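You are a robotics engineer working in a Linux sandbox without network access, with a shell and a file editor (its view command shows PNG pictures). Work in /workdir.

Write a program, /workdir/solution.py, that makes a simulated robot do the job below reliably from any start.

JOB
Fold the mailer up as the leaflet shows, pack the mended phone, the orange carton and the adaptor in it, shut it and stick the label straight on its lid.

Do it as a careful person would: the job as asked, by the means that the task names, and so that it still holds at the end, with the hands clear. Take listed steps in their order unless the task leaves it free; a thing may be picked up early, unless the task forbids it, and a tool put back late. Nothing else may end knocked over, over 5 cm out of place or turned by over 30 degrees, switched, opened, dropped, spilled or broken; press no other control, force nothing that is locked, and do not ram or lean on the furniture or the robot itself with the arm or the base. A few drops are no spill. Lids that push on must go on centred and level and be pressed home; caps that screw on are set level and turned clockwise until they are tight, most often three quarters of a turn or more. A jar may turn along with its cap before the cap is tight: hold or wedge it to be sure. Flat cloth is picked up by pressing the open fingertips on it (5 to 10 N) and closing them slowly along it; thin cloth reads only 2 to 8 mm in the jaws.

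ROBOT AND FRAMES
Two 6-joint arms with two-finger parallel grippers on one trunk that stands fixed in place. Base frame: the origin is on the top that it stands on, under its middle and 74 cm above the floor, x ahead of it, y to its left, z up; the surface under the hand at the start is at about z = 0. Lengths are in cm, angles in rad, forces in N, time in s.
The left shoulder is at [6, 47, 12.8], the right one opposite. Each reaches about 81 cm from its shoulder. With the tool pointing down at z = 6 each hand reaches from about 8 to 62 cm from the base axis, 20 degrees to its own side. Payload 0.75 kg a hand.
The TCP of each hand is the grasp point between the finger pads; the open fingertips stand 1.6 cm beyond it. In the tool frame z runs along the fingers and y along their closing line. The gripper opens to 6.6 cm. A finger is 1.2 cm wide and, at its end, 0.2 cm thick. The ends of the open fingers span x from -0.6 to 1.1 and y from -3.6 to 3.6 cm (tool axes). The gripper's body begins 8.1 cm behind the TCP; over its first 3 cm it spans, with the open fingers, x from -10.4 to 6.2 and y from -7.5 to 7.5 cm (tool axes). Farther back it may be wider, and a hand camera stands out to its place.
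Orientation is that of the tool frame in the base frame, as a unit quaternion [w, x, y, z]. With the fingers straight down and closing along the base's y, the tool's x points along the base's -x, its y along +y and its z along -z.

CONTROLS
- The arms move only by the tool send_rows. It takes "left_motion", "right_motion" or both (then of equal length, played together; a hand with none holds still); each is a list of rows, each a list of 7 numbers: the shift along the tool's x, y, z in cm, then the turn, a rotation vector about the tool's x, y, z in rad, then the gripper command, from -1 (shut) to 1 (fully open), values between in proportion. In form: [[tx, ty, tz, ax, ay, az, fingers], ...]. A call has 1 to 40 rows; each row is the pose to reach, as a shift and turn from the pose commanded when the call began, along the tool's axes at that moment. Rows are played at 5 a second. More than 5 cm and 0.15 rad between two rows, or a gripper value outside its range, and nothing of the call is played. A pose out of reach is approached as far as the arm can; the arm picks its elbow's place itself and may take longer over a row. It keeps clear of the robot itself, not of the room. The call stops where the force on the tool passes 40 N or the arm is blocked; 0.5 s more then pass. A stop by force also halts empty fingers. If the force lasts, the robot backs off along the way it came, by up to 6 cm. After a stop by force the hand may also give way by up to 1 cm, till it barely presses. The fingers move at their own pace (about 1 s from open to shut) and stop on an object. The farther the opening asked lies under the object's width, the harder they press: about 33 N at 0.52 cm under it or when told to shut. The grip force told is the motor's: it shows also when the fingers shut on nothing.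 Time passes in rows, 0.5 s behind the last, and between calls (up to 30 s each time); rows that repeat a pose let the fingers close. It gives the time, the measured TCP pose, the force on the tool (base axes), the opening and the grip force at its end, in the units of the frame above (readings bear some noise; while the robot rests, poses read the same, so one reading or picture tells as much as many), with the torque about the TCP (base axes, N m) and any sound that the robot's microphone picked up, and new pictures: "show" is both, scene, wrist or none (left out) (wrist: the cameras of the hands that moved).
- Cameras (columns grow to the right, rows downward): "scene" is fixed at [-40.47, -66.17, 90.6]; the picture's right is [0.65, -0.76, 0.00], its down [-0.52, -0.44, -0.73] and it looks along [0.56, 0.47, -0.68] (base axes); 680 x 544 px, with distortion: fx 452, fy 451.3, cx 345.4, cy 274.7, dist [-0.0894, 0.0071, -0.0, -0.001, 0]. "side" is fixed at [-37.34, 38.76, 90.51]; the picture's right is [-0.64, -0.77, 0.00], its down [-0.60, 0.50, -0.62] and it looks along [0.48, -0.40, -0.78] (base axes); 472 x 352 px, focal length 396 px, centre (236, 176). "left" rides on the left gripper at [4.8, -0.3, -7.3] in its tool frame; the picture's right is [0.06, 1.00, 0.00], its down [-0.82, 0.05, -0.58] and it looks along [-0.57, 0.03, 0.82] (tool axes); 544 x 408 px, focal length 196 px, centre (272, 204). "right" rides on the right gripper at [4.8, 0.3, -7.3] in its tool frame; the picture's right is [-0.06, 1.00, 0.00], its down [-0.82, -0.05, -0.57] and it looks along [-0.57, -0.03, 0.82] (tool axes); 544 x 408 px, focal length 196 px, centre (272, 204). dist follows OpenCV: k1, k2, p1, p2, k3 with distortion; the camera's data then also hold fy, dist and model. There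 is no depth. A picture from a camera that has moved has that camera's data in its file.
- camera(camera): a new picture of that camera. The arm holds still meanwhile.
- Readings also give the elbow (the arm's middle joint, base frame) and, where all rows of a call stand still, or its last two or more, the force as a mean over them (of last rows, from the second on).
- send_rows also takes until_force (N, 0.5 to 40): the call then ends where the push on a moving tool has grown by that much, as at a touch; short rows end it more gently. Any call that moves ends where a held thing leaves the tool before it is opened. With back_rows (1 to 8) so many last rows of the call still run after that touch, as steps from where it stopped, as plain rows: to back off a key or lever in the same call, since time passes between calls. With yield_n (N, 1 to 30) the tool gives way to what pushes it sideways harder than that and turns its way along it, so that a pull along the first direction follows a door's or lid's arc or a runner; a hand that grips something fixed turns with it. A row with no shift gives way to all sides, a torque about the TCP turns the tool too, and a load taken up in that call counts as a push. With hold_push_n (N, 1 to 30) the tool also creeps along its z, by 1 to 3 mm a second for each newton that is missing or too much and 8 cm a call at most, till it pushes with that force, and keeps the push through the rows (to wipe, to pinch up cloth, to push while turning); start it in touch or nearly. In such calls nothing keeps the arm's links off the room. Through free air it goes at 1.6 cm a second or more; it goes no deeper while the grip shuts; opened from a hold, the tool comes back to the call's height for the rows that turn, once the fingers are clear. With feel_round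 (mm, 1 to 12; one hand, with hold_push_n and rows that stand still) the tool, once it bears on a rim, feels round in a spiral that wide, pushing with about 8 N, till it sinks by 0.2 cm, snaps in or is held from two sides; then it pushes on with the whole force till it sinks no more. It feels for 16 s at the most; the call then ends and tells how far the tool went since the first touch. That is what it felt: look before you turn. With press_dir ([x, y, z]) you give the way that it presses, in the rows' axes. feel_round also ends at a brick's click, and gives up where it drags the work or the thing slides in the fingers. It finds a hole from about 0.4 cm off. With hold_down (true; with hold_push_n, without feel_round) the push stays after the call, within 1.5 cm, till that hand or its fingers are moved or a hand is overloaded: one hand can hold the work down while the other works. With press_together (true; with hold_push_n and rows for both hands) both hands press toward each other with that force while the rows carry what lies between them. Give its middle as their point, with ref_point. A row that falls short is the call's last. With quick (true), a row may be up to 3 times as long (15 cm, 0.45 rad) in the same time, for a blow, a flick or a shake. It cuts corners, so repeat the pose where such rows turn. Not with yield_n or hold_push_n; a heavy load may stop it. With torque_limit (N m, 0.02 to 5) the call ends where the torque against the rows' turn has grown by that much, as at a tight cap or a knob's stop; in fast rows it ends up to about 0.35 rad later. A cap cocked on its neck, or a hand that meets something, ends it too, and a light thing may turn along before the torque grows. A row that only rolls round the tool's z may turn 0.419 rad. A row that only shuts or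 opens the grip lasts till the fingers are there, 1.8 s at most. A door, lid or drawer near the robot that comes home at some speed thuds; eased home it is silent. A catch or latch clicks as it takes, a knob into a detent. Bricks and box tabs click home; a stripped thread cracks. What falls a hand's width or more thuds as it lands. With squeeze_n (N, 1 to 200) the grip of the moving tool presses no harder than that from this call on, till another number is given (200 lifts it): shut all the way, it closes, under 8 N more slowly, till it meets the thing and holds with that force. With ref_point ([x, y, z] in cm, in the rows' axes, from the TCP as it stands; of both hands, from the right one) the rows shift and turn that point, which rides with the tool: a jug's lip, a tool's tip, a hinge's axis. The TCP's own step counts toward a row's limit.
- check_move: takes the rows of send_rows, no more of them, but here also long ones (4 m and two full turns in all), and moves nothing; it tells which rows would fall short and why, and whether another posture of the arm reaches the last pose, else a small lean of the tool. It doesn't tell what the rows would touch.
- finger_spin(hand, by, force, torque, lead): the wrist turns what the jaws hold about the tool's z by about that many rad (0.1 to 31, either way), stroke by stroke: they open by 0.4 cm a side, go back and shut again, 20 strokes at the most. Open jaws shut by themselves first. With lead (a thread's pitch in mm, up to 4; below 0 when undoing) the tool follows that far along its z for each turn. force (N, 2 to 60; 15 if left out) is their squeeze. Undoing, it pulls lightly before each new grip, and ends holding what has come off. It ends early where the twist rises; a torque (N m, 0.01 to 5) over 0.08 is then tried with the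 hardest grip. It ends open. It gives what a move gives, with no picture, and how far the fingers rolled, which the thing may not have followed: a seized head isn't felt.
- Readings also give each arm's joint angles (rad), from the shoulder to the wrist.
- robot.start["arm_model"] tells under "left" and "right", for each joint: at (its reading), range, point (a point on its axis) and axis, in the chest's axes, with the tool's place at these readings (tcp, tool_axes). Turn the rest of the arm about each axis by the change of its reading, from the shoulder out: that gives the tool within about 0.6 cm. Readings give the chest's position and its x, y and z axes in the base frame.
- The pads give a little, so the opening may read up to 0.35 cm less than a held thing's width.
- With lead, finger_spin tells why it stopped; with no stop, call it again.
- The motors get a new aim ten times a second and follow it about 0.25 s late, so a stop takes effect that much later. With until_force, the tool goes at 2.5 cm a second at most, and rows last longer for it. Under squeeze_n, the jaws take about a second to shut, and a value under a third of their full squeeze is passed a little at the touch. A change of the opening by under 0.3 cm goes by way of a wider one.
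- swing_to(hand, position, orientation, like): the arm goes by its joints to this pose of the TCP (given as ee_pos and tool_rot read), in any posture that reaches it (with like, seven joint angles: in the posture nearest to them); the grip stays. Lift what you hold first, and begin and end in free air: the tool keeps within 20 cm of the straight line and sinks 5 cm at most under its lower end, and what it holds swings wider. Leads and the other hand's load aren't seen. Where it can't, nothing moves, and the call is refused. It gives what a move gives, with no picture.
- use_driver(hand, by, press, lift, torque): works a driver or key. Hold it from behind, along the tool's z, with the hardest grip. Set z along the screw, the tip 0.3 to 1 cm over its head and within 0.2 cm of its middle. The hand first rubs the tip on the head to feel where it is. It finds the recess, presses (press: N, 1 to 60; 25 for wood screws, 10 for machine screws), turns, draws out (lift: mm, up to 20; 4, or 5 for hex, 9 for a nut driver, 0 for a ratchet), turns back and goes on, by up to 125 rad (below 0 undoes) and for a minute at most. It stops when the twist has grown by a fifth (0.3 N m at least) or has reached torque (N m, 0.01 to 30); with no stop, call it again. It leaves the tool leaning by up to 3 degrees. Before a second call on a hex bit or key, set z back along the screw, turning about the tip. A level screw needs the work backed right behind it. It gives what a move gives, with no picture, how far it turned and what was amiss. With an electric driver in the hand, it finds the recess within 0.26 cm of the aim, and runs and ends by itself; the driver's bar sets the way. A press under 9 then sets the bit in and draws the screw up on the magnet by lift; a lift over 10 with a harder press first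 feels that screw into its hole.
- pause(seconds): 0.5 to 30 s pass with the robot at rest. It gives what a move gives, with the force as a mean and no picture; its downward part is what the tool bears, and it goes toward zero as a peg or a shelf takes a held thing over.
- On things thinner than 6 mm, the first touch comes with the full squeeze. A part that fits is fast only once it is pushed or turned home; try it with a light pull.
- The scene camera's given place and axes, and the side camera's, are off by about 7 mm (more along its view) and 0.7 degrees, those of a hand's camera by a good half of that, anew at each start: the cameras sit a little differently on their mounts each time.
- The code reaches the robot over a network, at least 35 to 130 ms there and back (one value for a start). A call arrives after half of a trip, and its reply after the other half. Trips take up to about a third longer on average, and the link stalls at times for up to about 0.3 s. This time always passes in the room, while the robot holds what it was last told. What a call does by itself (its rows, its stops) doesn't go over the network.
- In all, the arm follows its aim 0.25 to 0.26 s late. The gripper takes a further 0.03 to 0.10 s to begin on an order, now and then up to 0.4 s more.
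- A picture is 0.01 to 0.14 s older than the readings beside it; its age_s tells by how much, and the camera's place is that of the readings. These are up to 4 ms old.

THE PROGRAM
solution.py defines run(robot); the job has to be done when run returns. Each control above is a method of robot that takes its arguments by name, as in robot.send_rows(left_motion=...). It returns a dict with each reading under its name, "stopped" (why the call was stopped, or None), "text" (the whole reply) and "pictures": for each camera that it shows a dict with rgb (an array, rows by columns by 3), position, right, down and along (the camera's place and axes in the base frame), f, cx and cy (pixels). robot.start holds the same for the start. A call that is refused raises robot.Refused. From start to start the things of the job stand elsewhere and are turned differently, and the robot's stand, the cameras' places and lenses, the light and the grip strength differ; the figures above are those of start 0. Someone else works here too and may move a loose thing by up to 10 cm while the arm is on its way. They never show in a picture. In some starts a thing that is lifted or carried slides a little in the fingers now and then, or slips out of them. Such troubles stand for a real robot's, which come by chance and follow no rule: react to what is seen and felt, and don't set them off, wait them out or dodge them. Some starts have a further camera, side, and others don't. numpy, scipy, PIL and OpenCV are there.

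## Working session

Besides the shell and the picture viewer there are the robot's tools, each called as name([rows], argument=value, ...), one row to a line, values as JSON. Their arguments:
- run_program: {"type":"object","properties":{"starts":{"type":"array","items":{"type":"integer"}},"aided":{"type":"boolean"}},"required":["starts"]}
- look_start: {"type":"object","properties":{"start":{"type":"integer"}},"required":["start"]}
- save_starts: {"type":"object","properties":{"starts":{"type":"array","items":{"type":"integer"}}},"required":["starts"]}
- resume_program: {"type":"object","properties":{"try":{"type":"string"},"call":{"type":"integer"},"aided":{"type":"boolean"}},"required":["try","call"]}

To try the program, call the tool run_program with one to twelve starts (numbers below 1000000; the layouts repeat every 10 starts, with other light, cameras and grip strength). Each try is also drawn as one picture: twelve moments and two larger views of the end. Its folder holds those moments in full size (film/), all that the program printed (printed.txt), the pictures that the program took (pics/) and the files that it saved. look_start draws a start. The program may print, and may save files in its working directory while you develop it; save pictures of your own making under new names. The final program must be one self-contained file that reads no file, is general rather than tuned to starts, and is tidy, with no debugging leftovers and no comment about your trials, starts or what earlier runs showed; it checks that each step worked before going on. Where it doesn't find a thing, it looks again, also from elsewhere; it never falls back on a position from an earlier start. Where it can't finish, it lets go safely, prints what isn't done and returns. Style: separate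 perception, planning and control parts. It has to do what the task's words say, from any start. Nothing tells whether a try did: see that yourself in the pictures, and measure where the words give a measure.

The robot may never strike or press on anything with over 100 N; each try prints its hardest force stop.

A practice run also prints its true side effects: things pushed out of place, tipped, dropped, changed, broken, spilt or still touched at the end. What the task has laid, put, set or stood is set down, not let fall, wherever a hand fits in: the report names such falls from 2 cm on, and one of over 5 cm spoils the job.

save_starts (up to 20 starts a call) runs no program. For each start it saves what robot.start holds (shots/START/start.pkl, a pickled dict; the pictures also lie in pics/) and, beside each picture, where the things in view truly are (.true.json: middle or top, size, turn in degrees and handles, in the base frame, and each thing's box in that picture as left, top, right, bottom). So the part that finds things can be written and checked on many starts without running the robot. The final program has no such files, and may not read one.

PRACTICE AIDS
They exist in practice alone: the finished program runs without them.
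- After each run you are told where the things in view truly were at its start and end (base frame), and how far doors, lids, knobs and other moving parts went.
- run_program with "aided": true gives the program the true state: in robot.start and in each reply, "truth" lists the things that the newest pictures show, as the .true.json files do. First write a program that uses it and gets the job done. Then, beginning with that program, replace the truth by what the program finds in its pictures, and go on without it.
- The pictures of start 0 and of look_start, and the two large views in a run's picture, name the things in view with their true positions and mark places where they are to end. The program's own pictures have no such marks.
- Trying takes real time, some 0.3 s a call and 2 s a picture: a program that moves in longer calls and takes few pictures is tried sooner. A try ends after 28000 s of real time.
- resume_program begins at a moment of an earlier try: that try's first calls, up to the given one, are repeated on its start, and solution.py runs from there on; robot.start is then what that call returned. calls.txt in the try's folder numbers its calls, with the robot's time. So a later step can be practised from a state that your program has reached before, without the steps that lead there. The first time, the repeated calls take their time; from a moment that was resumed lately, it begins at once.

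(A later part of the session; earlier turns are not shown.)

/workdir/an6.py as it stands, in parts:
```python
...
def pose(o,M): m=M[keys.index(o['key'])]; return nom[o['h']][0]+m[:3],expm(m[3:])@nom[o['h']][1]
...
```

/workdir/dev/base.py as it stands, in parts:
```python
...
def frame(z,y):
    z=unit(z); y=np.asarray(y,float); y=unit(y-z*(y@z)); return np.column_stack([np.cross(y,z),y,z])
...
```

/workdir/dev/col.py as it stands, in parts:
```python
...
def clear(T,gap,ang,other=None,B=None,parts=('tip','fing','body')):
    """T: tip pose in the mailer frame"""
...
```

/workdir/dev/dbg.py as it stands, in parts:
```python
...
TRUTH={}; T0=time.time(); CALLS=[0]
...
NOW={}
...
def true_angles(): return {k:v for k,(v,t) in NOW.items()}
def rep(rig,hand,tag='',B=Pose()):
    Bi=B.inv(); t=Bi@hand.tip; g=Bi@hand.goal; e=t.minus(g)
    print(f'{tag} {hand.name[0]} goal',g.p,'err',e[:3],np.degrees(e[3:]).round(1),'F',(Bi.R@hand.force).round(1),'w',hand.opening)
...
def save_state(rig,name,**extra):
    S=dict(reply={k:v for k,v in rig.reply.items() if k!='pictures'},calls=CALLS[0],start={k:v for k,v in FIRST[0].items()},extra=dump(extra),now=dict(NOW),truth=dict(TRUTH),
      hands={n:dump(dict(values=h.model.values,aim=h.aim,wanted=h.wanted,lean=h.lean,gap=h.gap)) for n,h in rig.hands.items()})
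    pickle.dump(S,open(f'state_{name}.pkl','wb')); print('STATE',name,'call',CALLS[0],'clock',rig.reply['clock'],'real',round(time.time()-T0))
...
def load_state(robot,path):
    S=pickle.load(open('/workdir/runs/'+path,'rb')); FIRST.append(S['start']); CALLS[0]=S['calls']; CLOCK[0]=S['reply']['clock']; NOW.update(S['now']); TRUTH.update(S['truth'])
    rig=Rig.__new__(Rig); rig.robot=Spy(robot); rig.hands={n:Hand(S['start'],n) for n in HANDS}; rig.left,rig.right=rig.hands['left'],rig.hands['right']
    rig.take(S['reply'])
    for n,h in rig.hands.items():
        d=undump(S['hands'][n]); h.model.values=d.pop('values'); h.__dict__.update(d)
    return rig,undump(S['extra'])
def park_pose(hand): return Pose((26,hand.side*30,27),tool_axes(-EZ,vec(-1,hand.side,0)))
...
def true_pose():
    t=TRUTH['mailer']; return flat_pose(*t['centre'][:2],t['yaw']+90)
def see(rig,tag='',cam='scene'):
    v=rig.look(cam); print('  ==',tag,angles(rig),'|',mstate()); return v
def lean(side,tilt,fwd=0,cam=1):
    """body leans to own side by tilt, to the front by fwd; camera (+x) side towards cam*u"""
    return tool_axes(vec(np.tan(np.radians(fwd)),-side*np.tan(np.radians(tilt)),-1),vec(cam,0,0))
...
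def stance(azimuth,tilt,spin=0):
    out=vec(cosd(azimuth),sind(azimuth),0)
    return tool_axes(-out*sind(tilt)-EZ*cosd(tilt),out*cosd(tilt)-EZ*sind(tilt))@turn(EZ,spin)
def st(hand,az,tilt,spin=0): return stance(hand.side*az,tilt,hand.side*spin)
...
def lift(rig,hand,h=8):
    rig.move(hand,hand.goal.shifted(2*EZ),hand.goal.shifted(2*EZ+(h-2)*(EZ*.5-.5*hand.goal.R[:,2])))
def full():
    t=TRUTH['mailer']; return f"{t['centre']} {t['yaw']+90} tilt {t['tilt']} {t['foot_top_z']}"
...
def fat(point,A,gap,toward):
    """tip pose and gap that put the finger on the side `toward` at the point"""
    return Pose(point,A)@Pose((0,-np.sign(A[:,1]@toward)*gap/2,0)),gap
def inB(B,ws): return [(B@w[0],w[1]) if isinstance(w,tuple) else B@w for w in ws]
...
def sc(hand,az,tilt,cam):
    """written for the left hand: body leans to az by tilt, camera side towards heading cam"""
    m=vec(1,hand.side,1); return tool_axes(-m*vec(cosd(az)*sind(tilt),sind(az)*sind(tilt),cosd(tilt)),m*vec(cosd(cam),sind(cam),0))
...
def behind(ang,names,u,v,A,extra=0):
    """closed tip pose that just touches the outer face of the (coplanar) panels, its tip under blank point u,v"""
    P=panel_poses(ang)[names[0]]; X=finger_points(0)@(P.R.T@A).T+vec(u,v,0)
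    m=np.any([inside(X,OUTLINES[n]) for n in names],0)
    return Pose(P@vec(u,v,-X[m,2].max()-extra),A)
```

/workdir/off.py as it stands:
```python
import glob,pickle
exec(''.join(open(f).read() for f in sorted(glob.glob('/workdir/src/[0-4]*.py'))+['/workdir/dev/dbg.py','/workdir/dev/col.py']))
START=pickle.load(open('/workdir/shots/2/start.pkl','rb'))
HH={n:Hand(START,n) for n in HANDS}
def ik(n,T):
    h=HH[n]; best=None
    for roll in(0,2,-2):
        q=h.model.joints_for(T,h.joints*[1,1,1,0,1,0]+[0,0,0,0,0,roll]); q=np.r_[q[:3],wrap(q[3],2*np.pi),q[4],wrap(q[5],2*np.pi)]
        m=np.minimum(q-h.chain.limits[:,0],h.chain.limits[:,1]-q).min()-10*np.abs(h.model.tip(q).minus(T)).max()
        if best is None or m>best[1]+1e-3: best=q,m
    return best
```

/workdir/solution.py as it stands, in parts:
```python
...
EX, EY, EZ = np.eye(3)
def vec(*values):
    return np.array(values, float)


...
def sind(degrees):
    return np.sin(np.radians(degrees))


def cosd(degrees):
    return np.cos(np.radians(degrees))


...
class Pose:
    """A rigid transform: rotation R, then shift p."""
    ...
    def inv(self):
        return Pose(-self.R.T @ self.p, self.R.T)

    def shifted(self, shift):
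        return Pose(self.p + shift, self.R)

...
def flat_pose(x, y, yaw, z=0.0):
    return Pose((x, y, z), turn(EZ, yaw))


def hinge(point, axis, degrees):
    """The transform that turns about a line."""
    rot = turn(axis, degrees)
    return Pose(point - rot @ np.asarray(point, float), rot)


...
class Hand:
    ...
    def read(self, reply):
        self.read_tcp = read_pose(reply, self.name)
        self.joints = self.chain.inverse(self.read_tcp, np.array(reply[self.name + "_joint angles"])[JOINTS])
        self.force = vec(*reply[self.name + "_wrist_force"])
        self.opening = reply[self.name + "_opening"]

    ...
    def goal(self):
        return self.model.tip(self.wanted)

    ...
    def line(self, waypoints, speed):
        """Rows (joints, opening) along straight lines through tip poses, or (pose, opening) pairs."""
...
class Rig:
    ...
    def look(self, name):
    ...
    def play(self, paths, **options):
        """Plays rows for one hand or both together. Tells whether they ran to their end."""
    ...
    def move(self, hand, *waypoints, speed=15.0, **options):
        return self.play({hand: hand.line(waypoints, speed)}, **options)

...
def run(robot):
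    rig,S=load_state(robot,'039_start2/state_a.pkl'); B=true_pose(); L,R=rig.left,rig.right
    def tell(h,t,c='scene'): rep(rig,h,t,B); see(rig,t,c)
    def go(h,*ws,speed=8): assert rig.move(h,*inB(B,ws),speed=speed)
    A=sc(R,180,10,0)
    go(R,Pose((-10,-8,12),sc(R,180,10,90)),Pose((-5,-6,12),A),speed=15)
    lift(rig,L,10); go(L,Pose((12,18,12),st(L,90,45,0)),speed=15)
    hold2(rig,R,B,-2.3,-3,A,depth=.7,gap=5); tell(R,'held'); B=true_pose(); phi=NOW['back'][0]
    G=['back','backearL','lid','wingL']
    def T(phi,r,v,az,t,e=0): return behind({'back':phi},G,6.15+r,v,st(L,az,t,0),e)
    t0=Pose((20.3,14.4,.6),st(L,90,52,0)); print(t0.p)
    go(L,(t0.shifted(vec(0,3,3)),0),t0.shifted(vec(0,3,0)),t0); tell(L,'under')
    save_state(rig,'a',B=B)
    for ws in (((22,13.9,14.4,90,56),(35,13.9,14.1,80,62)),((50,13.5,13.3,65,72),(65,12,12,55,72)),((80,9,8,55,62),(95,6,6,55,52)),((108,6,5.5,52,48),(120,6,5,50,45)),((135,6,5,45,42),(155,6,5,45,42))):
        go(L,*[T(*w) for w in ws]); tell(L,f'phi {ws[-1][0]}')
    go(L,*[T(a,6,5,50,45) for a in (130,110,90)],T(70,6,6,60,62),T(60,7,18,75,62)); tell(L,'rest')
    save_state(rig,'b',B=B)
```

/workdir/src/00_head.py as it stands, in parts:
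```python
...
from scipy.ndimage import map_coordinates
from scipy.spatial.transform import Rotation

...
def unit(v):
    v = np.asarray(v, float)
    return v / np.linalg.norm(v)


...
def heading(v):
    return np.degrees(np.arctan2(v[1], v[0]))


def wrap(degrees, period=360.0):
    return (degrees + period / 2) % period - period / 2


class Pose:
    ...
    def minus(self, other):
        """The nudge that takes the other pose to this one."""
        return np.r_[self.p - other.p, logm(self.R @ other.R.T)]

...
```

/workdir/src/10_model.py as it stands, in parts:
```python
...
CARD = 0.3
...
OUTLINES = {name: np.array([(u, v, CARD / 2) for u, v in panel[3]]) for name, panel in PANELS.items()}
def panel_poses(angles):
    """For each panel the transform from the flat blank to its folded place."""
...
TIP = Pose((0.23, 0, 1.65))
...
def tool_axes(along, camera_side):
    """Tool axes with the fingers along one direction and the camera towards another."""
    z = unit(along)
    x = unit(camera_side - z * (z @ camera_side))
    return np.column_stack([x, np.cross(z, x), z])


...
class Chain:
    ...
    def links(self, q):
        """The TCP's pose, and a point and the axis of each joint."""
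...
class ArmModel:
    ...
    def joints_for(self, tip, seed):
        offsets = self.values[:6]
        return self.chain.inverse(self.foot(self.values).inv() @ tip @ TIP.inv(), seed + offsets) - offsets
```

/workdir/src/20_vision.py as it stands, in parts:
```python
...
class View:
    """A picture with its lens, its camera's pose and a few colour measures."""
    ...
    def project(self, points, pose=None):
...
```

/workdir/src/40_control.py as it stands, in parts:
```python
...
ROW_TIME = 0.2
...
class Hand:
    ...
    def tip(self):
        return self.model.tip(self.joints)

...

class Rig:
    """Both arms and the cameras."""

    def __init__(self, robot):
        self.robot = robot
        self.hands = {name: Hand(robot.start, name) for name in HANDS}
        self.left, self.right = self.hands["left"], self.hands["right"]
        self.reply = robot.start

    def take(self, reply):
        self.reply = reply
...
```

View /workdir/runs/041_start2/film.png

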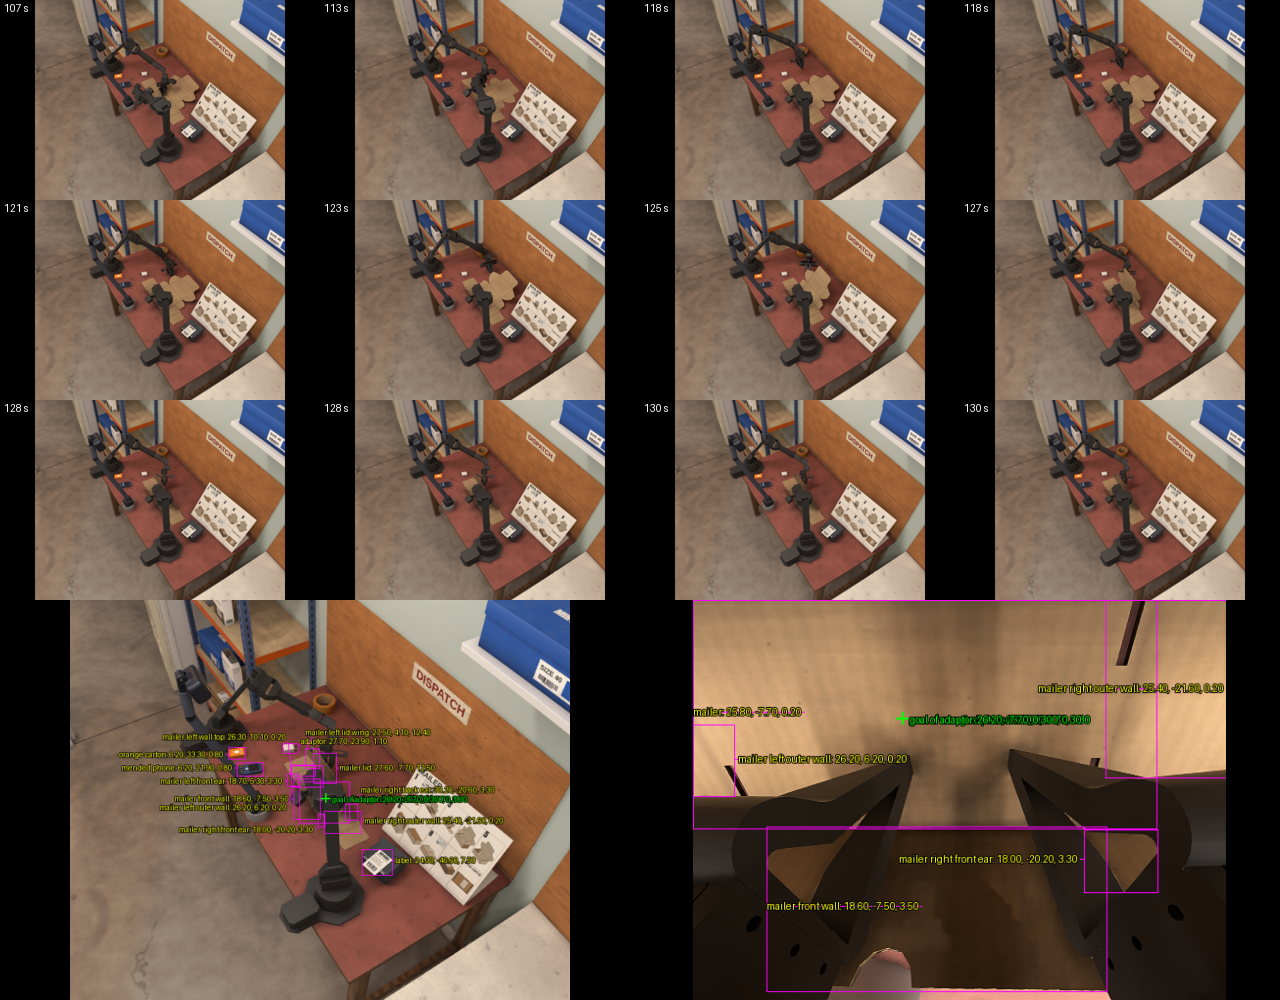

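```bash
cd /workdir
cat > dev/steps.py <<'EOF'
class C: pass
def go(h,*ws,speed=8,**k): assert C.rig.move(h,*inB(C.B,ws),speed=speed,**k)
def here(h): return C.B.inv()@h.goal
def tell(h,t,c='scene'): rep(C.rig,h,t,C.B); see(C.rig,t,c)
def upd(c='scene'): C.rig.look(c); C.B=true_pose()
def press(h,u,v,A,depth,gap=0,via=()):
    H=Pose((u,v,.3),A); up=-H.R[:,2]*.5+EZ*.5
    go(h,*via,(H.shifted(8*up),gap),H.shifted(EZ*.8),speed=15); go(h,H.shifted(-depth*EZ),speed=3); rep(C.rig,h,'hold',C.B)
def s_poke():
    L,R=C.L,C.R
    press(L,8.9,-3.5,st(L,85,35,-85),1.6)
    v=-6; edge=vec(-13.25,v,0); A=stance(180,8,-90); gap=5; pre=1.8
    def P(d,z,phi=0): return fat(hinge(vec(6.15,0,0),EY,phi)@edge-EX*d+EZ*z,A,gap,-EX)
    def where(): p=(C.B.inv()@R.tip).p-(P(0,0)[0].p); return round(-p[0],2),round(p[2],2)
    for top in (30,54):
        go(R,P(1.5,4),P(.9,.7),speed=15); go(R,P(.9,-.4),speed=3); d,z0=where()
        go(R,P(-pre*.8,z0-.1),speed=2); d,z=where(); print(z0,d,z)
        go(R,*[P(d-pre*(1 if a<32 else .4),z0,a) for a in np.arange(6,top+1,6)],speed=10)
        if top>30: tell(R,'poked','left')
        go(R,*[P(d+.2*k,z0,top*(1-k/8)) for k in range(1,5)],P(1.5,z0,top*.35),speed=10); tell(R,'rest','left')
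AF=stance(180,35,-90)
def PF(u,z): return fat(vec(u,-6,z),AF,3,-EX)
def QF(phi,r=5.5): return PF(-6.15-r*cosd(phi)-.2*sind(phi),.15+r*sind(phi)-.2*cosd(phi))
def s_precrease():
    L,R=C.L,C.R
    go(R,PF(-15,6),PF(-14.5,.7),PF(-12,.7),speed=10)
    lift(C.rig,L,9); press(L,0,-1,st(L,70,35,-70),1)
    go(R,*[QF(a) for a in np.linspace(8,68,5)]); tell(R,'top','left')
    go(R,*[QF(a) for a in np.linspace(68,15,4)],PF(-15.5,2),PF(-15.5,8),speed=12); tell(R,'rest','left')
def s_back():
    L,R=C.L,C.R
    A=sc(R,180,42,0)
    go(R,Pose((-10,-9,10),sc(R,180,30,70)),Pose((-7,-7,10),A),speed=15)
    lift(C.rig,L,10); go(L,Pose((12,18,12),st(L,90,45,0)),speed=15); upd()
    press(R,-3.3,-3,A,.7,5); upd(); tell(R,'held')
    G=['back','backearL','lid','wingL']
    def T(phi,r,v,az,t,e=0): return behind({'back':phi},G,6.15+r,v,st(L,az,t,0),e)
    t0=Pose((19.8,14,.8),st(L,90,52,0))
    go(L,(t0.shifted(vec(0,3,3)),0),t0.shifted(vec(0,3,0)),t0); tell(L,'under')
    for ws in (((25,13.9,14,90,56),(38,13.9,13.8,80,62),(52,13.5,13.3,65,72),(70,12,12,55,72)),((85,9,8,55,62),(100,6,5,55,52),(115,6,4,52,48),(130,6,3,50,45)),((145,6,3,45,42),(160,6,3,45,42)),((170,6,3,45,42),)):
        go(L,*[T(*w) for w in ws]); tell(L,f'phi {ws[-1][0]}')
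    go(L,*[T(a,6,4,50,45) for a in (150,130,110,90)],T(65,6,6,60,62)); go(L,here(L).shifted(vec(3,14,4))); tell(L,'rest')
def s_front():
    L,R=C.L,C.R
    lift(C.rig,R,9); go(R,Pose((-11,-9,10),sc(R,180,30,70)),PF(-15.5,8),speed=15); upd()
    press(L,2.5,1,st(L,110,35,-110+180) if 0 else sc(L,100,35,90),.9,via=[Pose((4,23,12),sc(L,100,35,90)),Pose((2,8,12),sc(L,100,35,90))]); upd()
    go(R,PF(-15,3),PF(-14.5,.5),PF(-12.3,.5),speed=10)
    go(R,*[QF(a) for a in np.linspace(8,165,12)]); tell(R,'top','right')
    go(R,*[QF(a) for a in np.linspace(165,60,7)],PF(-12,10),speed=12); tell(R,'rest')
def begin(robot,path):
    C.rig,S=load_state(robot,path); C.B=S['B']; C.L,C.R=C.rig.left,C.rig.right
def mark(n): save_state(C.rig,n,B=C.B)
EOF
cat > mk.sh <<'EOF'
#!/bin/sh
cd /workdir; cat src/[0-5]*.py dev/dbg.py dev/steps.py "$@" > solution.py
EOF
cat > dev/e26.py <<'EOF'
def run(robot):
    begin(robot,'021_start2/state_a.pkl'); L,R=C.L,C.R
    C.rig.play({h:h.line([h.goal.shifted(8*EZ)],15) for h in(L,R)}); go(R,Pose((-14,-8,8),stance(180,10,-90)),speed=20)
    s_poke(); s_precrease(); mark('a'); s_back(); mark('b'); s_front(); mark('c')
EOF
./mk.sh dev/e26.py; cat > /tmp/t.py <<'EOF'
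exec(open('off.py').read())
B=flat_pose(25,-7.1,-2); R=HH['right']; L=HH['left']
o=(Pose((-3.3,-3,.3),sc(R,180,42,0)),5); print(ik('right',B@o[0]),ik('right',flat_pose(20,-7,0)@o[0]), ik('right',B@Pose((-10,-9,10),sc(R,180,30,70))),ik('right',B@Pose((-15,-6,8),stance(180,35,-90))))
print(clear(*o,{'front':20,'back':20},B=B))
o=(Pose((2.5,1,.3),sc(L,100,35,90)),0); print(ik('left',B@o[0]),clear(*o,{'back':75,'front':150}))
for phi in(20,90,130,150): print(clear(*fat(vec(-6.15-5.5*cosd(phi),-6,5.5*sind(phi)),stance(180,35,-90),3,-EX),{'back':75},other=o))
EOF
python /tmp/t.py
```

```text
(array([ 1.55,  0.4 ,  1.99, -0.92,  1.  , -0.94]), np.float64(0.8239550714703338)) (array([ 1.68,  0.39,  2.01, -0.88,  1.05, -0.89]), np.float64(0.8317323806339159)) (array([ 1.64, -0.01,  2.08, -0.56,  1.2 ,  0.04]), np.float64(1.0005497469751425)) (array([ 1.81,  0.16,  1.97, -0.62,  1.27,  0.54]), np.float64(0.9300553129723486))
tip: base -0.1 table -0.0 | fing: base 0.5 table 0.8 | body: table 2.4 pole 2.5
(array([ 1.12,  0.56,  1.62,  0.44,  0.42, -0.88]), np.float64(0.6659760333608596)) tip: base -0.1 table -0.0 | fing: front -0.1 base 0.7 | body: wingL -0.1 lid -0.1
tip: front 1.4 table 1.7 | fing: front 2.4 table 2.7 | body: table 6.4 OTHER 8.6
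tip: front 5.1 base 5.1 | fing: OTHER 5.1 front 6.0 | body: OTHER 4.8 table 10.0
tip: base 3.8 table 4.1 | fing: OTHER 3.2 base 4.7 | body: OTHER 3.4 front 8.5
tip: base 2.3 table 2.6 | fing: base 3.3 table 3.6 | body: OTHER 3.3 front 7.0
```

```bash
cd /workdir; python - <<'EOF'
s=open('dev/steps.py').read()
s=s.replace("press(L,2.5,1,st(L,110,35,-110+180) if 0 else sc(L,100,35,90),.9,via=[Pose((4,23,12),sc(L,100,35,90)),Pose((2,8,12),sc(L,100,35,90))])","press(L,1.5,0,sc(L,100,35,90),.9,via=[Pose((4,23,12),sc(L,100,35,90)),Pose((1,12,12),sc(L,100,35,90))])")
s=s.replace("""    go(R,*[QF(a) for a in np.linspace(8,165,12)]); tell(R,'top','right')""","""    go(R,*[QF(a) for a in np.linspace(8,135,10)]); tell(R,'mid','right')
    go(L,here(L).shifted(vec(0,0,2)),here(L).shifted(vec(1,4,10)),speed=15)
    go(R,*[QF(a) for a in np.linspace(135,165,4)]); tell(R,'top','right')""")
open('dev/steps.py','w').write(s)
EOF
./mk.sh dev/e26.py
```

```text
(no output)
```

resume_program(try="021_start2", call=29, aided=true)

```text
start 2: the program ran to its end; ended at 156 s after 60 calls; force stops 0; side effects: none; picture: runs/042_start2/film.png
truly, at the start (base frame, cm): mailer middle [19.9, -4.8, 0.2], turned -102.0 degrees; mended phone middle [6.2, 21.9, 0.8], turned -108.0 degrees; mailer inside top [20.3, -4.9, 0.3], turned -102.0 degrees; orange carton middle [6.2, 33.3, 0.8], turned -110.0 degrees; adaptor middle [27.7, 23.9, 1.1], turned -108.0 degrees; label middle [24.0, -46.6, 7.5], turned -78.0 degrees; mailer lid middle [38.7, -8.9, 0.2], turned to -0.0 degrees (shut 90.0, open 0.0); mailer back wall middle [29.4, -6.9, 0.2], turned to -0.0 degrees (shut 90.0, open 0.0); mailer right lid wing middle [36.2, -20.5, 0.2], turned to 0.0 degrees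 (shut 90.0, open 0.0); mailer right back ear middle [26.6, -19.3, 0.2], turned to 0.0 degrees (shut 90.0, open 0.0); mailer tuck flap middle [47.7, -10.9, 0.2], turned to -0.0 degrees (shut 90.0, open 0.0); mailer left lid wing middle [41.3, 2.6, 0.2], turned to 0.0 degrees (shut 90.0, open 0.0); mailer left inner wall middle [24.6, 16.3, 0.2], turned to 0.0 degrees (shut 90.0, open 0.0); mailer right outer wall middle [17.0, -18.4, 0.2], turned to 0.0 degrees (shut 90.0, open 0.0); mailer left back ear middle [32.0, 5.6, 0.2], turned to 0.0 degrees (shut 90.0, open 0.0); mailer left wall top middle [23.7, 12.5, 0.2], turned to 0.0 degrees (shut 90.0, open 0.0)
truly, at the end (base frame, cm): mailer middle [31.2, -6.8, 0.2], turned -76.0 degrees; mended phone middle [6.2, 21.9, 0.8], turned -108.0 degrees; mailer inside top [31.6, -6.7, 0.3], turned -76.0 degrees; orange carton middle [6.2, 33.3, 0.8], turned -110.0 degrees; adaptor middle [27.7, 23.9, 1.1], turned -108.0 degrees; label middle [24.0, -46.6, 7.5], turned -78.0 degrees; mailer front wall middle [22.7, -8.8, 2.6], turned to 42.9 degrees (shut 90.0, open 0.0); mailer back wall middle [38.8, -4.9, 3.3], turned to 61.7 degrees (shut 90.0, open 0.0); mailer left front ear middle [19.8, 3.6, 2.5], turned to 0.1 degrees (shut 90.0, open 0.0); mailer left outer wall middle [27.9, 6.7, 0.2], turned to 0.0 degrees (shut 90.0, open 0.0); mailer lid middle [43.2, -3.8, 11.7], turned to -0.2 degrees (shut 90.0, open 0.0); mailer left back ear middle [35.8, 7.5, 3.1], turned to -1.1 degrees (shut 90.0, open 0.0); mailer left lid wing middle [40.1, 7.6, 11.9], turned to 7.9 degrees (shut 90.0, open 0.0); mailer left wall top middle [27.0, 10.5, 0.2], turned to -0.0 degrees (shut 90.0, open 0.0); mailer right front ear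 middle [25.8, -21.2, 2.5], turned to 0.0 degrees (shut 90.0, open 0.0); mailer left inner wall middle [26.1, 14.2, 0.2], turned to -0.0 degrees (shut 90.0, open 0.0)
truly, parts that move: mailer lid turns from 90 (shut) to 0 (open) degrees: -0 at the start, -10.7 to 5.3 on the way, -0.2 at the end; mailer back wall turns from 90 (shut) to 0 (open) degrees: -0 at the start, -0 to 140.1 on the way, 61.7 at the end; mailer right lid wing turns from 90 (shut) to 0 (open) degrees: 0 at the start, 0 to 0.1 on the way, 0.1 at the end; mailer right back ear turns from 90 (shut) to 0 (open) degrees: 0 at the start, -9.9 to 0.1 on the way, -1.1 at the end; mailer tuck flap turns from 90 (shut) to 0 (open) degrees: -0 at the start, -0 to -0 on the way, -0 at the end; mailer left lid wing turns from 90 (shut) to 0 (open) degrees: 0 at the start, -2.4 to 21.4 on the way, 7.9 at the end; mailer left inner wall turns from 90 (shut) to 0 (open) degrees: 0 at the start, 0 to 0 on the way, -0 at the end; mailer right outer wall turns from 90 (shut) to 0 (open) degrees: 0 at the start, 0 to 1.3 on the way, 0.1 at the end
.03] err [-0.69  0.05 -0.33] [-0.7  0.4  0.8] F [ -4.2  -1.6 -10.7] w 3.14
  == top back=13 front=59 | mailer [25.2, -7.3, 0.2] -1.0 tilt 0
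rest r goal [-14.27  -6.     8.86] err [-0.02  0.11  0.  ] [ 0.1 -0.1  0.4] F [ 0.6 -0.5 -7.4] w 3.04
  == rest back=13 front=27 | mailer [25.2, -7.3, 0.2] -1.0 tilt 0
STATE a call 54 clock 105.4 real 80
hold r goal [-3.3 -3.  -0.4] err [0.06 0.27 0.78] [ 0.2 -0.6  0.6] F [-3.9 -2.1 16.9] w 5.04
held r goal [-3.1 -3.  -0.4] err [0.06 0.27 0.78] [ 0.2 -0.6  0.6] F [-3.9 -2.1 16.9] w 5.04
  == held back=14 front=26 | mailer [25.2, -7.3, 0.2] -1.0 tilt 0
under l goal [19.8 14.   0.8] err [ 0.49  0.46 -0.12] [0.4 0.1 0.6] F [-10.6   8.5   4. ] w 0.0
  == under lid=-1 back=14 wingL=-2 front=26 | mailer [25.4, -7.3, 0.2] -2.0 tilt 0
phi 70 l goal [10.82 12.   11.22] err [ 0.85  0.48 -0.18] [0.1 0.  1.1] F [ 4.1 -1.1 -6.6] w 0.0
  == phi 70 lid=5 back=60 wingL=21 front=26 | mailer [25.6, -7.5, 0.2] -3.0 tilt 0
phi 130 l goal [2.55 3.   4.96] err [1.09 0.28 0.28] [-0.5 -0.3  1.4] F [-4.8 10.   3.5] w 0.0
  == phi 130 lid=2 back=120 wingL=8 front=26 | mailer [25.6, -7.5, 0.2] -3.0 tilt 0
phi 160 l goal [0.66 3.   2.61] err [1.83 0.09 1.36] [-1.6 -0.1  2.1] F [ 9.1 -4.8 14.5] w 0.0
  == phi 160 lid=-7 back=138 backearR=-5 wingL=8 backearL=-5 front=26 | mailer [25.6, -7.5, 0.2] -3.0 tilt 0
phi 170 l goal [0.32 3.   1.65] err [2.11 0.03 2.08] [-2.3 -0.3  2.4] F [ 8.6 -0.4 18.7] w 0.0
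  == phi 170 lid=-11 back=140 backearR=-10 wingL=8 backearL=-10 front=26 | mailer [25.6, -7.5, 0.2] -3.0 tilt 0
rest l goal [14.04 20.    8.49] err [-0.   -0.14 -0.07] [-0.3  0.4  0.2] F [12.  -5.9 -5.4] w 0.0
  == rest back=68 backearR=-1 wingL=8 backearL=-1 front=26 | mailer [25.6, -7.4, 0.2] -3.0 tilt 0
STATE b call 75 clock 133.9 real 148
hold l goal [ 1.5 -0.  -0.6] err [ 0.08 -0.2   1.03] [-0.9 -0.1  0.2] F [-4.7  9.9 13.1] w 0.0
mid r goal [-1.17 -6.    5.04] err [-2.36  0.83  0.2 ] [0.2 0.8 3.2] F [-14.5  -1.7  10.7] w 3.15
  == mid back=64 backearR=-1 wingL=8? backearL=-1 front=88 | mailer [26.9, -7.2, 0.2] 3.0 tilt 0
top r goal [ 0.34 -6.    2.63] err [-0.11  0.13  0.23] [-0.1 -0.2  0.1] F [-0.5  2.3  4.7] w 3.0
  == top back=61 backearR=-1? wingL=8 backearL=-1 front=44 | mailer [31.3, -6.8, 0.6] 14.0 tilt 4
rest r goal [-10.77  -6.    10.86] err [-0.03  0.03  0.08] [ 0.3 -0.1  0.3] F [ 0.9  0.8 -6.3] w 3.0
  == rest back=62 backearR=-1? wingL=8 backearL=-1 front=43 | mailer [31.2, -6.8, 0.2] 14.0 tilt 0
STATE c call 89 clock 155.8 real 185
```

```bash
cd /workdir; cat > /tmp/t.py <<'EOF'
exec(open('off.py').read())
h=HH['right']; print(h.chain.links(h.joints)[1].round(1), h.chain.limits, h.tip.p)
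ims=[]
for n,c in((2,'side'),(7,'scene'),(5,'scene')):
    S=pickle.load(open(f'shots/{n}/start.pkl','rb'))
    if c not in S['pictures']: c='scene'
    v=View(S['pictures'][c],c); im=cv2.cvtColor(v.rgb,cv2.COLOR_RGB2BGR).copy(); a=np.linspace(0,6.29,30)
    for r,z in((4.7,0),(4.7,6),(3,12),(3,25),(3,40)): cv2.polylines(im,[v.project(np.c_[r*np.cos(a),r*np.sin(a),0*a+z]).round().astype(np.int32)],True,(0,255,0))
    for s in(1,-1):
        for r,z in((11,2),(7,9)): cv2.polylines(im,[v.project(np.c_[6+r*np.cos(a),s*47+r*np.sin(a),0*a+z]).round().astype(np.int32)],True,(0,255,255))
    cv2.polylines(im,[v.project(np.array([(60,-60,0),(60,60,0),(60,60,30),(60,-60,30)])).round().astype(np.int32)],True,(255,0,0))
    ims.append(cv2.resize(im,(680,544)))
cv2.imwrite('pics/a.png',np.hstack(ims[:2]))
EOF
python /tmp/t.py
```

```text
[[  6.  -47.    8. ]
 [  6.  -47.   12.8]
 [ 15.2 -35.1  39.5]
 [ 27.3 -19.5  42.3]
 [ 33.4 -11.7  43.8]
 [ 33.3 -11.8  33.3]] [[-3.05  3.05]
 [-1.82  1.22]
 [ 0.03  3.11]
 [-3.05  3.05]
 [-1.83  2.2 ]
 [-3.05  3.05]] [ 32.94 -11.92  22.12]
```

View /workdir/pics/a.png

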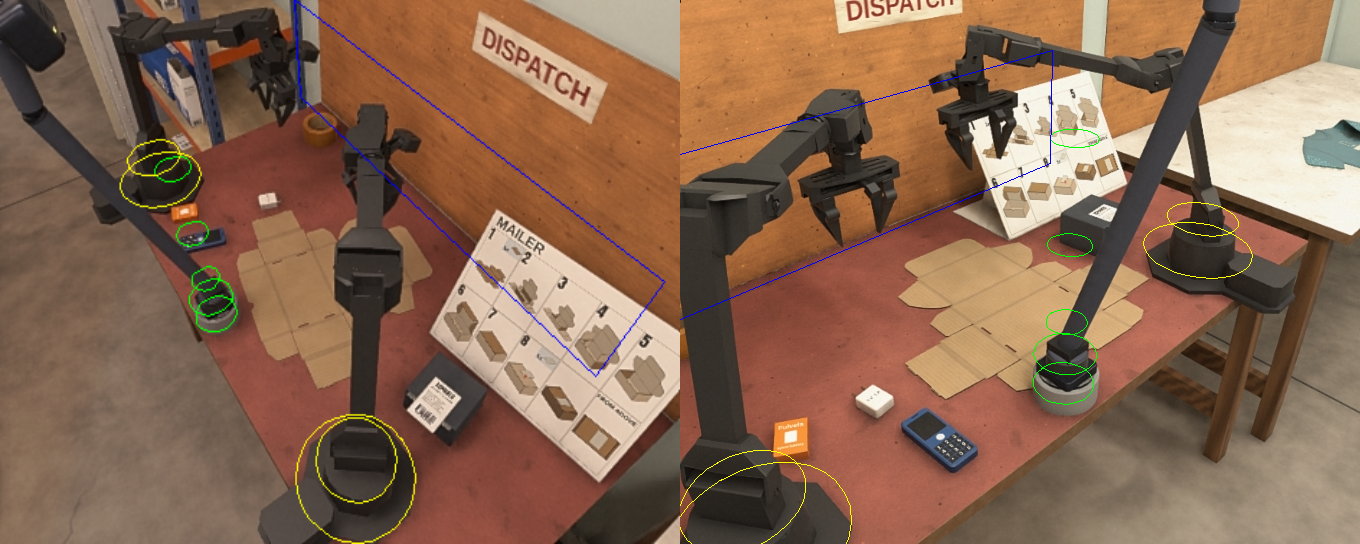

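```bash
cd /workdir; cat > src/30_planning.py <<'EOF'

# =============================================================================
# Planning: what is in the way, and paths round it
# =============================================================================

def _finger_balls():
    """(x, y, z, radius) of balls that fill a shut finger, in the tip's frame."""
    rows = [(0, 0.15, -0.4, 0.45), (0, 0.3, -1.2, 0.6)]
    for depth, columns in ((2.2, 2), (3.4, 2), (4.8, 2), (6.4, 3), (8.3, 3)):
        inner, outer = 0.073 * depth, min(0.23 + 0.34 * depth, 2.6)
        radius = (outer - inner) / 2 + 0.2
        for x in np.linspace(-min(0.5 + 0.31 * depth, 2.6) + radius, 0.5 + 0.33 * min(depth, 6.4) - radius, columns):
            rows.append((x, (inner + outer) / 2, -depth, radius))
    return np.array(rows)


FINGER_BALLS = _finger_balls()
BODY_BALLS = np.array([(x, y, -11.2, 1.7) for x in (-0.9, 1.4) for y in np.linspace(-6.1, 6.1, 6)]
                      + [(3.5, 0, -9.9, 1.1), (5.2, 0, -9.7, 1.2)]
                      + [(0, 0, -depth, 3.4) for depth in (13.5, 16.5, 19.5, 22)]
                      + [(-5, 0, -14.3, 2.3), (-8.4, -0.6, -14, 2.4), (-8.4, 0.6, -14, 2.4)])
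FINGERTIP_BALLS = 4


def hand_balls(tip, gap):
    """The gripper as balls; the first few are the fingers' ends."""
    finger = FINGER_BALLS + [0, gap / 2, 0, 0]
    balls = np.vstack([np.stack([finger, finger * [1, -1, 1, 1]], 1).reshape(-1, 4), BODY_BALLS])
    return np.c_[tip @ balls[:, :3], balls[:, 3]]


def ball_row(start, end, radius, count):
    return np.c_[np.linspace(start, end, count), np.full(count, radius)]


def arm_balls(model, joints, gap):
    """The gripper and the forearm as balls."""
    tcp, points, _ = model.chain.links(joints + model.values[:6])
    foot = model.foot(model.values)
    return np.vstack([hand_balls(foot @ tcp @ TIP, gap), ball_row(foot @ points[4], foot @ points[2], 3.6, 9)[1:]])


def _distance_map(outline, cell=0.2, border=8):
    """The distance from a panel's outline on a grid, and the grid's first corner."""
    corner = outline[:, :2].min(0) - border
    outside = np.ones(((outline[:, :2].max(0) + border - corner) / cell).astype(int)[::-1], np.uint8)
    cv2.fillPoly(outside, [((outline[:, :2] - corner) / cell).round().astype(np.int32)], 0)
    return cv2.distanceTransform(outside, cv2.DIST_L2, 5) * cell, corner, cell


DISTANCE_MAPS = {name: _distance_map(outline) for name, outline in OUTLINES.items()}
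TRUNK_BALLS = np.vstack([ball_row((0, 0, 1), (0, 0, 6), 4.9, 3), ball_row((-1, 0, 10), (-17, 0, 50), 2.8, 16)]
                        + [[(6, 47 * s, 4, 8.5), (6, 47 * s, 13, 6)] for s in (1, -1)])
BACK_BOARD_X = 59.0


class Block:
    """An upright box that stands on the table."""

    def __init__(self, x, y, yaw, size):
        self.pose, self.size = flat_pose(x, y, yaw, size[2] / 2), vec(*size)

    def distances(self, points):
        beyond = np.abs(self.pose.inv() @ points) - self.size / 2
        return np.linalg.norm(np.maximum(beyond, 0), axis=1) + np.minimum(beyond.max(1), 0)


class Room:
    """What a hand has to keep clear of: the mailer's panels, blocks, the robot and further balls."""

    def __init__(self, blocks, mailer=None, angles=None, balls=(), without=()):
        self.blocks, self.balls = blocks, np.vstack([TRUNK_BALLS, *balls])
        self.panels = {name: (mailer @ pose).inv() for name, pose in panel_poses(angles).items()
                       if name not in without} if mailer else {}

    def gaps(self, balls):
        """For each obstacle, how far the nearest of these balls is from it."""
        centres, radii = balls[:, :3], balls[:, 3]
        found = {"table": (centres[:, 2] - radii).min(), "board": (BACK_BOARD_X - centres[:, 0] - radii).min(),
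                 "robot": (cdist(centres, self.balls[:, :3]) - radii[:, None] - self.balls[:, 3]).min()}
        for name, block in self.blocks.items():
            found[name] = (block.distances(centres) - radii).min()
        for name, to_panel in self.panels.items():
            local, (distances, corner, cell) = to_panel @ centres, DISTANCE_MAPS[name]
            column, row = np.clip((local[:, :2] - corner) / cell + 0.5, 0, vec(*distances.shape[::-1]) - 1).astype(int).T
            found[name] = (np.hypot(distances[row, column], local[:, 2] - CARD / 2) - CARD / 2 - radii).min()
        return found

    def clearance(self, balls):
        return min(self.gaps(balls).values())


def joint_margin(chain, joints):
    """How far the arm is from its joints' limits and from a straight wrist."""
    return min((joints - chain.limits[:, 0]).min(), (chain.limits[:, 1] - joints).min(), abs(joints[4]) - 0.12)


JOINT_REACH = vec(45, 45, 35, 20, 22, 11)


def plan_route(model, start, goal, gap, room, margin=1.5):
    """Joint angles that lead from start to goal through free air, or None.

    Two trees grow towards each other. Near its ends the route may be as close
    to things as the ends are themselves.
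    """
    def apart(a, b):
        return np.linalg.norm((a - b) * JOINT_REACH, axis=-1)

    ends = [(q, min(room.clearance(arm_balls(model, q, gap)) - 0.2, margin)) for q in (start, goal)]

    def free(q):
        needed = min([margin] + [least + 0.1 * apart(q, end) for end, least in ends])
        return joint_margin(model.chain, q) > 0.03 and room.clearance(arm_balls(model, q, gap)) >= needed

    def advance(a, b, limit=np.inf):
        """The farthest free point on the way from a to b."""
        count, last = int(apart(a, b) / 1.2) + 1, a
        for k in range(1, count + 1):
            q = a + (b - a) * k / count
            if k * 1.2 > limit or not free(q):
                return last
            last = q
        return b

    random = np.random.default_rng(0)
    trees = [[[start]], [[goal]]]
    for attempt in range(600):
        grown, other = trees[attempt % 2], trees[1 - attempt % 2]
        target = start if attempt == 0 else start + (goal - start) * random.random() + random.normal(
            0, 8 + attempt / 20, 6) / JOINT_REACH - [0, 0.1, 0.2, 0, 0, 0]
        branch = min(grown, key=lambda path: apart(path[-1], target))
        branch = branch + [advance(branch[-1], target, 15)]
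        grown.append(branch)
        meeting = min(other, key=lambda path: apart(path[-1], branch[-1]))
        reached = advance(meeting[-1], branch[-1])
        if reached is branch[-1]:
            route = (branch + meeting[::-1])[::1 if attempt % 2 == 0 else -1]
            short, k = [], 0
            while k < len(route) - 1:
                k = next((j for j in range(len(route) - 1, k + 1, -1) if advance(route[k], route[j]) is route[j]), k + 1)
                short.append(route[k])
            return short
        other.append(meeting + [reached])
    return None
EOF
sed -i 's/^from scipy.spatial.transform import Rotation/from scipy.spatial.distance import cdist\nfrom scipy.spatial.transform import Rotation/' src/00_head.py
python - <<'EOF'
s=open('/workdir/src/40_control.py').read()
s=s.replace('''

class Rig:''','''
    def posture(self, tip):
        """The joint angles for a tip pose with the wrist the usual way round, or None."""
        to_tip = tip.p - self.chain.points[0]
        for roll in (0, 2, -2):
            seed = vec(self.chain.home[0], 0.1, 2.0, 0, 1.0, roll)
            seed[0] += np.radians(heading(to_tip) - heading(self.chain.tcp.p - self.chain.points[0]))
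            joints = self.model.joints_for(tip, seed)
            joints[[3, 5]] = wrap(joints[[3, 5]], 2 * np.pi)
            if np.abs(self.model.tip(joints).minus(tip)).max() < 0.02 and joints[4] > 0:
                return joints if joint_margin(self.chain, joints) > 0.04 else None
        return None

    def through(self, route, gap, speed):
        """Rows along straight lines in joint space."""
        rows, joints = [], self.wanted
        for end in route:
            count = int(np.linalg.norm((end - joints) * JOINT_REACH) / (speed * ROW_TIME)) + 1
            rows += [(joints + (end - joints) * k / count, gap) for k in range(1, count + 1)]
            joints = end
        return rows

    def balls(self):
        return arm_balls(self.model, self.joints, self.gap)


class Rig:''',1)
open('/workdir/src/40_control.py','w').write(s)
EOF
cat >> dev/dbg.py <<'EOF'
def gp(room,T,gap,skip=FINGERTIP_BALLS,n=3):
    g=room.gaps(hand_balls(T,gap)[skip:]); return ' '.join(f'{k} {g[k]:.1f}' for k in sorted(g,key=g.get)[:n])
EOF
cat > /tmp/t.py <<'EOF'
exec(open('off.py').read())
for n,px in((2,(25,95)),(7,(538,15))):
    S=pickle.load(open(f'shots/{n}/start.pkl','rb')); v=View(S['pictures']['scene'],'scene'); px=vec(*px)*v.rgb.shape[1]/680
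    d=v.pose.R@np.r_[(px-v.centre)/v.focal,1]; print(v.pose.p-d*v.pose.p[1]/d[1])
B=flat_pose(25,-7.1,-2); R=HH['right']; L=HH['left']
room=Room({},B,{'back':70,'front':70},[R.balls()])
a=L.posture(B@Pose((14,4,8),st(L,60,60,0))); b=L.posture(B@Pose((0,0,3),sc(L,100,35,90))); print(a,b)
t=time.time(); r=plan_route(L.model,a,b,0,room); print(time.time()-t,[L.model.tip(q).p for q in r])
t=time.time(); [room.clearance(arm_balls(L.model,a,0)) for i in range(100)]; print((time.time()-t)*10,'ms')
# holder search for the front fold
res=[]
sweep=[Room({},Pose(),{'back':66,'front':p},[hand_balls(*fat(vec(-6.15-5.5*cosd(p),-6,5.5*sind(p)),stance(180,35,-90),3,-EX))],without=['base']) for p in(20,60,80,100,115,130)]
for r in sweep: r.balls=r.balls[len(TRUNK_BALLS):]
for u in(1,2,3,4):
  for v in(-3,0):
    for az in(40,60,80,100):
      for t in(15,30,42):
        for cam in range(-180,180,30):
            T=Pose((u,v,.3),sc(L,az,t,cam)); b=hand_balls(T,0)[8:]
            c=min(min(x for k,x in r.gaps(b).items() if k not in('table','board')) for r in sweep)
            if c>.5:
                q=L.posture(B@T); q2=L.posture(flat_pose(20,-7,0)@T)
                if q is not None and q2 is not None: res.append((round(c,1),u,v,az,t,cam,round(joint_margin(L.chain,q),2)))
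for r in sorted(res)[::-1][:25]: print(*r)
EOF
python /tmp/t.py
```

```text
[-36.37   0.    80.74]
[-16.35   0.    56.05]
[ 0.68  0.86  1.01  1.09  1.32 -1.78] [ 1.18  0.5   1.61  0.33  0.46 -0.71]
1.1663830280303955 [array([55.61,  1.79, 26.85]), array([18.87,  2.5 , 34.96]), array([21.37,  4.56, 25.89]), array([25. , -7.1,  3. ])]
0.7251572608947754 ms
1.2 3 0 100 30 0 0.44
1.1 3 0 100 15 -120 0.48
0.8 4 0 100 15 -30 0.47
0.8 2 0 80 15 -120 0.47
0.7 3 0 80 15 -30 0.42
0.7 1 0 60 15 -120 0.43
0.6 3 0 100 15 120 0.47
0.6 2 0 100 15 -90 0.39
0.6 2 0 60 15 -30 0.4
0.6 1 0 80 30 0 0.59
0.5 3 0 80 15 30 0.45
0.5 3 -3 100 30 0 0.5
```

```bash
cd /workdir; python - <<'EOF'
s=open('src/30_planning.py').read()
s=s.replace("(-17, 0, 50)","(-14, 0, 50)")
a=s.index("            route = (branch + meeting"); b=s.index("        other.append(meeting")
s=s[:a]+"            return shorten((branch + meeting[::-1])[::1 if attempt % 2 == 0 else -1])\n"+s[b:]
s=s.replace('''    random = np.random.default_rng(0)
''','''    def shorten(route):
        """Leaves out corners, and cuts across those that stay."""
        for cut in (0.5, 0.3, 0.2):
            k = 0
            while k < len(route) - 2:
                far = next((j for j in range(len(route) - 1, k + 1, -1) if advance(route[k], route[j]) is route[j]), k + 1)
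                route = route[:k + 1] + route[far:]
                k += 1
            for k in range(len(route) - 2, 0, -1):
                a, b = (route[k] + (route[k + side] - route[k]) * cut for side in (-1, 1))
                if advance(a, b) is b:
                    route = route[:k] + [a, b] + route[k + 1:]
        return route[1:]

    random = np.random.default_rng(0)
''')
open('src/30_planning.py','w').write(s)
s=open('dev/steps.py').read()
s=s.replace("def press(h,u,v,A,depth,gap=0,via=()):","""def blocks():
    out={n:Block(*TRUTH[n]['centre'][:2],TRUTH[n]['yaw'],TRUTH[n]['size']) for n in('mended phone','orange carton','adaptor') if n in TRUTH}
    t=TRUTH['label']; p=flat_pose(*t['centre'][:2],t['yaw'])@vec(0,3.5,0); out['feeder']=Block(p[0],p[1],t['yaw'],(12.5,16,t['centre'][2])); out['leaflet']=Block(56,-50,0,(26,46,28))
    return out
def room(h,**k): return Room(blocks(),C.B,{**true_angles(),**k},[(C.L if h is C.R else C.R).balls()])
def travel(h,T,gap=None,frame=None):
    gap=h.gap if gap is None else gap; T=(frame or C.B)@T; q=h.posture(T); assert q is not None,'no posture'
    r=plan_route(h.model,h.wanted,q,max(gap,h.gap),room(h)); assert r is not None,'no route '+gp(room(h),T,gap,0)+' / '+gp(room(h),h.goal,gap,0)
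    assert C.rig.play({h:h.through(r,gap,22)})
def park(h): travel(h,park_pose(h),frame=Pose())
def press(h,u,v,A,depth,gap=0,via=()):""")
s=s.replace("    go(h,*via,(H.shifted(8*up),gap),H.shifted(EZ*.8),speed=15);","    travel(h,H.shifted(3*up),gap); go(h,H.shifted(EZ*.8),speed=15);")
a=s.index("    lift(C.rig,R,9); go(R,Pose((-11"); b=s.index("    go(R,PF(-15,3),PF(-14.5,.5)")
s=s[:a]+"""    lift(C.rig,R,4); travel(R,*PF(-15.5,5)); upd()
    press(L,3,0,sc(L,100,30,0),1); upd()
"""+s[b:]
open('dev/steps.py','w').write(s)
EOF
cat >> dev/steps.py <<'EOF'
def s_ear(h,which,top=172):
    side='L' if h.side>0 else 'R'; name=which+'ear'+side; su=1 if which=='back' else -1; wall=NOW[which][0]
    def T(a,r=4.2,hh=1.9,lean=24):
        P=panel_poses({which:wall,name:a})[name]; n=-P.R[:,2]; up=P.R@EX*su
        body=up*cosd(lean)+n*sind(lean)
        if a<60 and which=='back': body=unit(body+h.side*EY*.45*(1-a/60))
        A=tool_axes(-body,-EX if which=='back' else h.side*EY)
        return Pose(P@vec(su*(6.15+hh),h.side*(10+r),-.35),A)
    a0=NOW[name][0]
    travel(h,T(a0-20).shifted(EZ*.5),0); tell(h,'at')
    for r in((a0,90),(105,140),(150,top)):
        go(h,*[T(a) for a in np.linspace(*r,5)]); tell(h,f'ear {r[1]}')
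    go(h,*[T(a) for a in np.linspace(top,62,7)]); go(h,here(h).shifted(-4*here(h).R[:,2])); tell(h,'rest')
EOF
cat > dev/e27.py <<'EOF'
def run(robot):
    begin(robot,'042_start2/state_b.pkl'); L,R=C.L,C.R
    s_front(); mark('a')
    lift(C.rig,L,5); park(L); upd()
    press(R,0,-3,sc(R,90,35,90),.8,6.4); upd(); mark('b')
    s_ear(L,'front'); upd(); s_ear(L,'back'); mark('c')
EOF
./mk.sh dev/e27.py; cat > /tmp/t.py <<'EOF'
exec(open('off.py').read())
B=flat_pose(25,-7.1,-2); R=HH['right']; L=h=HH['left']
H=Pose((0,-3,.3),sc(R,90,35,90)); print(R.posture(B@H),gp(Room({},B,{'front':72,'back':68},without=['base']),B@H,6.4,8))
for which,su in(('front',-1),('back',1)):
  name=which+'earL'; wall=70
  for a in(-20,0,45,90,135,172):
        P=panel_poses({which:wall,name:a})[name]; n=-P.R[:,2]; up=P.R@EX*su
        body=up*cosd(24)+n*sind(24)
        if a<60 and which=='back': body=unit(body+h.side*EY*.45*(1-a/60))
        A=tool_axes(-body,-EX if which=='back' else h.side*EY); T=Pose(P@vec(su*(6.15+1.9),h.side*(10+4.2),-.35),A)
        print(which,a,T.p,L.posture(B@T),gp(Room({},B,{'front':70,'back':70,name:a,'wingL':8},[hand_balls(B@H,6.4)]),B@T,0))
EOF
python /tmp/t.py
```

```text
[ 0.93  0.19  2.25  1.1   0.38 -1.59] front 1.1 frontearR 1.1 wingR 1.4
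front -20 [-8.59 13.78  1.28] [ 1.66  0.51  1.75 -0.78  1.24  0.51] frontearL -0.0 robot 0.4 table 1.8
front 0 [-7.27 14.2   1.76] [ 1.64  0.42  1.91 -0.91  1.08  0.59] frontearL 0.1 front 2.2 robot 2.2
front 45 [-4.34 13.32  2.83] [ 1.49  0.24  2.11 -1.08  0.67  0.63] frontearL -0.1 front 2.7 outerL 3.1
front 90 [-2.85 10.5   3.37] [ 1.29  0.23  2.01 -0.43  0.42 -0.04] frontearL 0.1 front 2.3 outerL 3.9
front 135 [-3.68  7.38  3.07] [ 1.22  0.39  1.68  0.1   0.78 -0.45] frontearL -0.1 front 2.4 robot 3.7
front 172 [-5.79  5.91  2.3 ] [ 1.26  0.58  1.36  0.09  1.17 -0.37] robot -0.4 frontearL 0.1 front 0.7
back -20 [ 8.59 13.78  1.28] [0.65 0.82 1.22 0.78 1.5  0.2 ] backearL -0.5 table 1.5 wingL 2.2
back 0 [ 7.27 14.2   1.76] [0.66 0.78 1.28 0.78 1.5  0.19] backearL -0.1 wingL 1.1 table 2.0
back 45 [ 4.34 13.32  2.83] [0.74 0.65 1.42 0.73 1.37 0.28] wingL -1.2 backearL 0.1 lid 1.0
back 90 [ 2.85 10.5   3.37] [0.87 0.5  1.57 0.62 1.05 0.46] wingL -0.8 backearL 0.0 lid 2.4
back 135 [3.68 7.38 3.07] [1.03 0.52 1.47 0.24 0.94 0.87] wingL -1.7 lid -0.8 backearL -0.1
back 172 [5.79 5.91 2.3 ] [ 1.1   0.7   1.14 -0.03  1.22  1.08] lid -1.6 tuck -1.2 wingL -0.4
```

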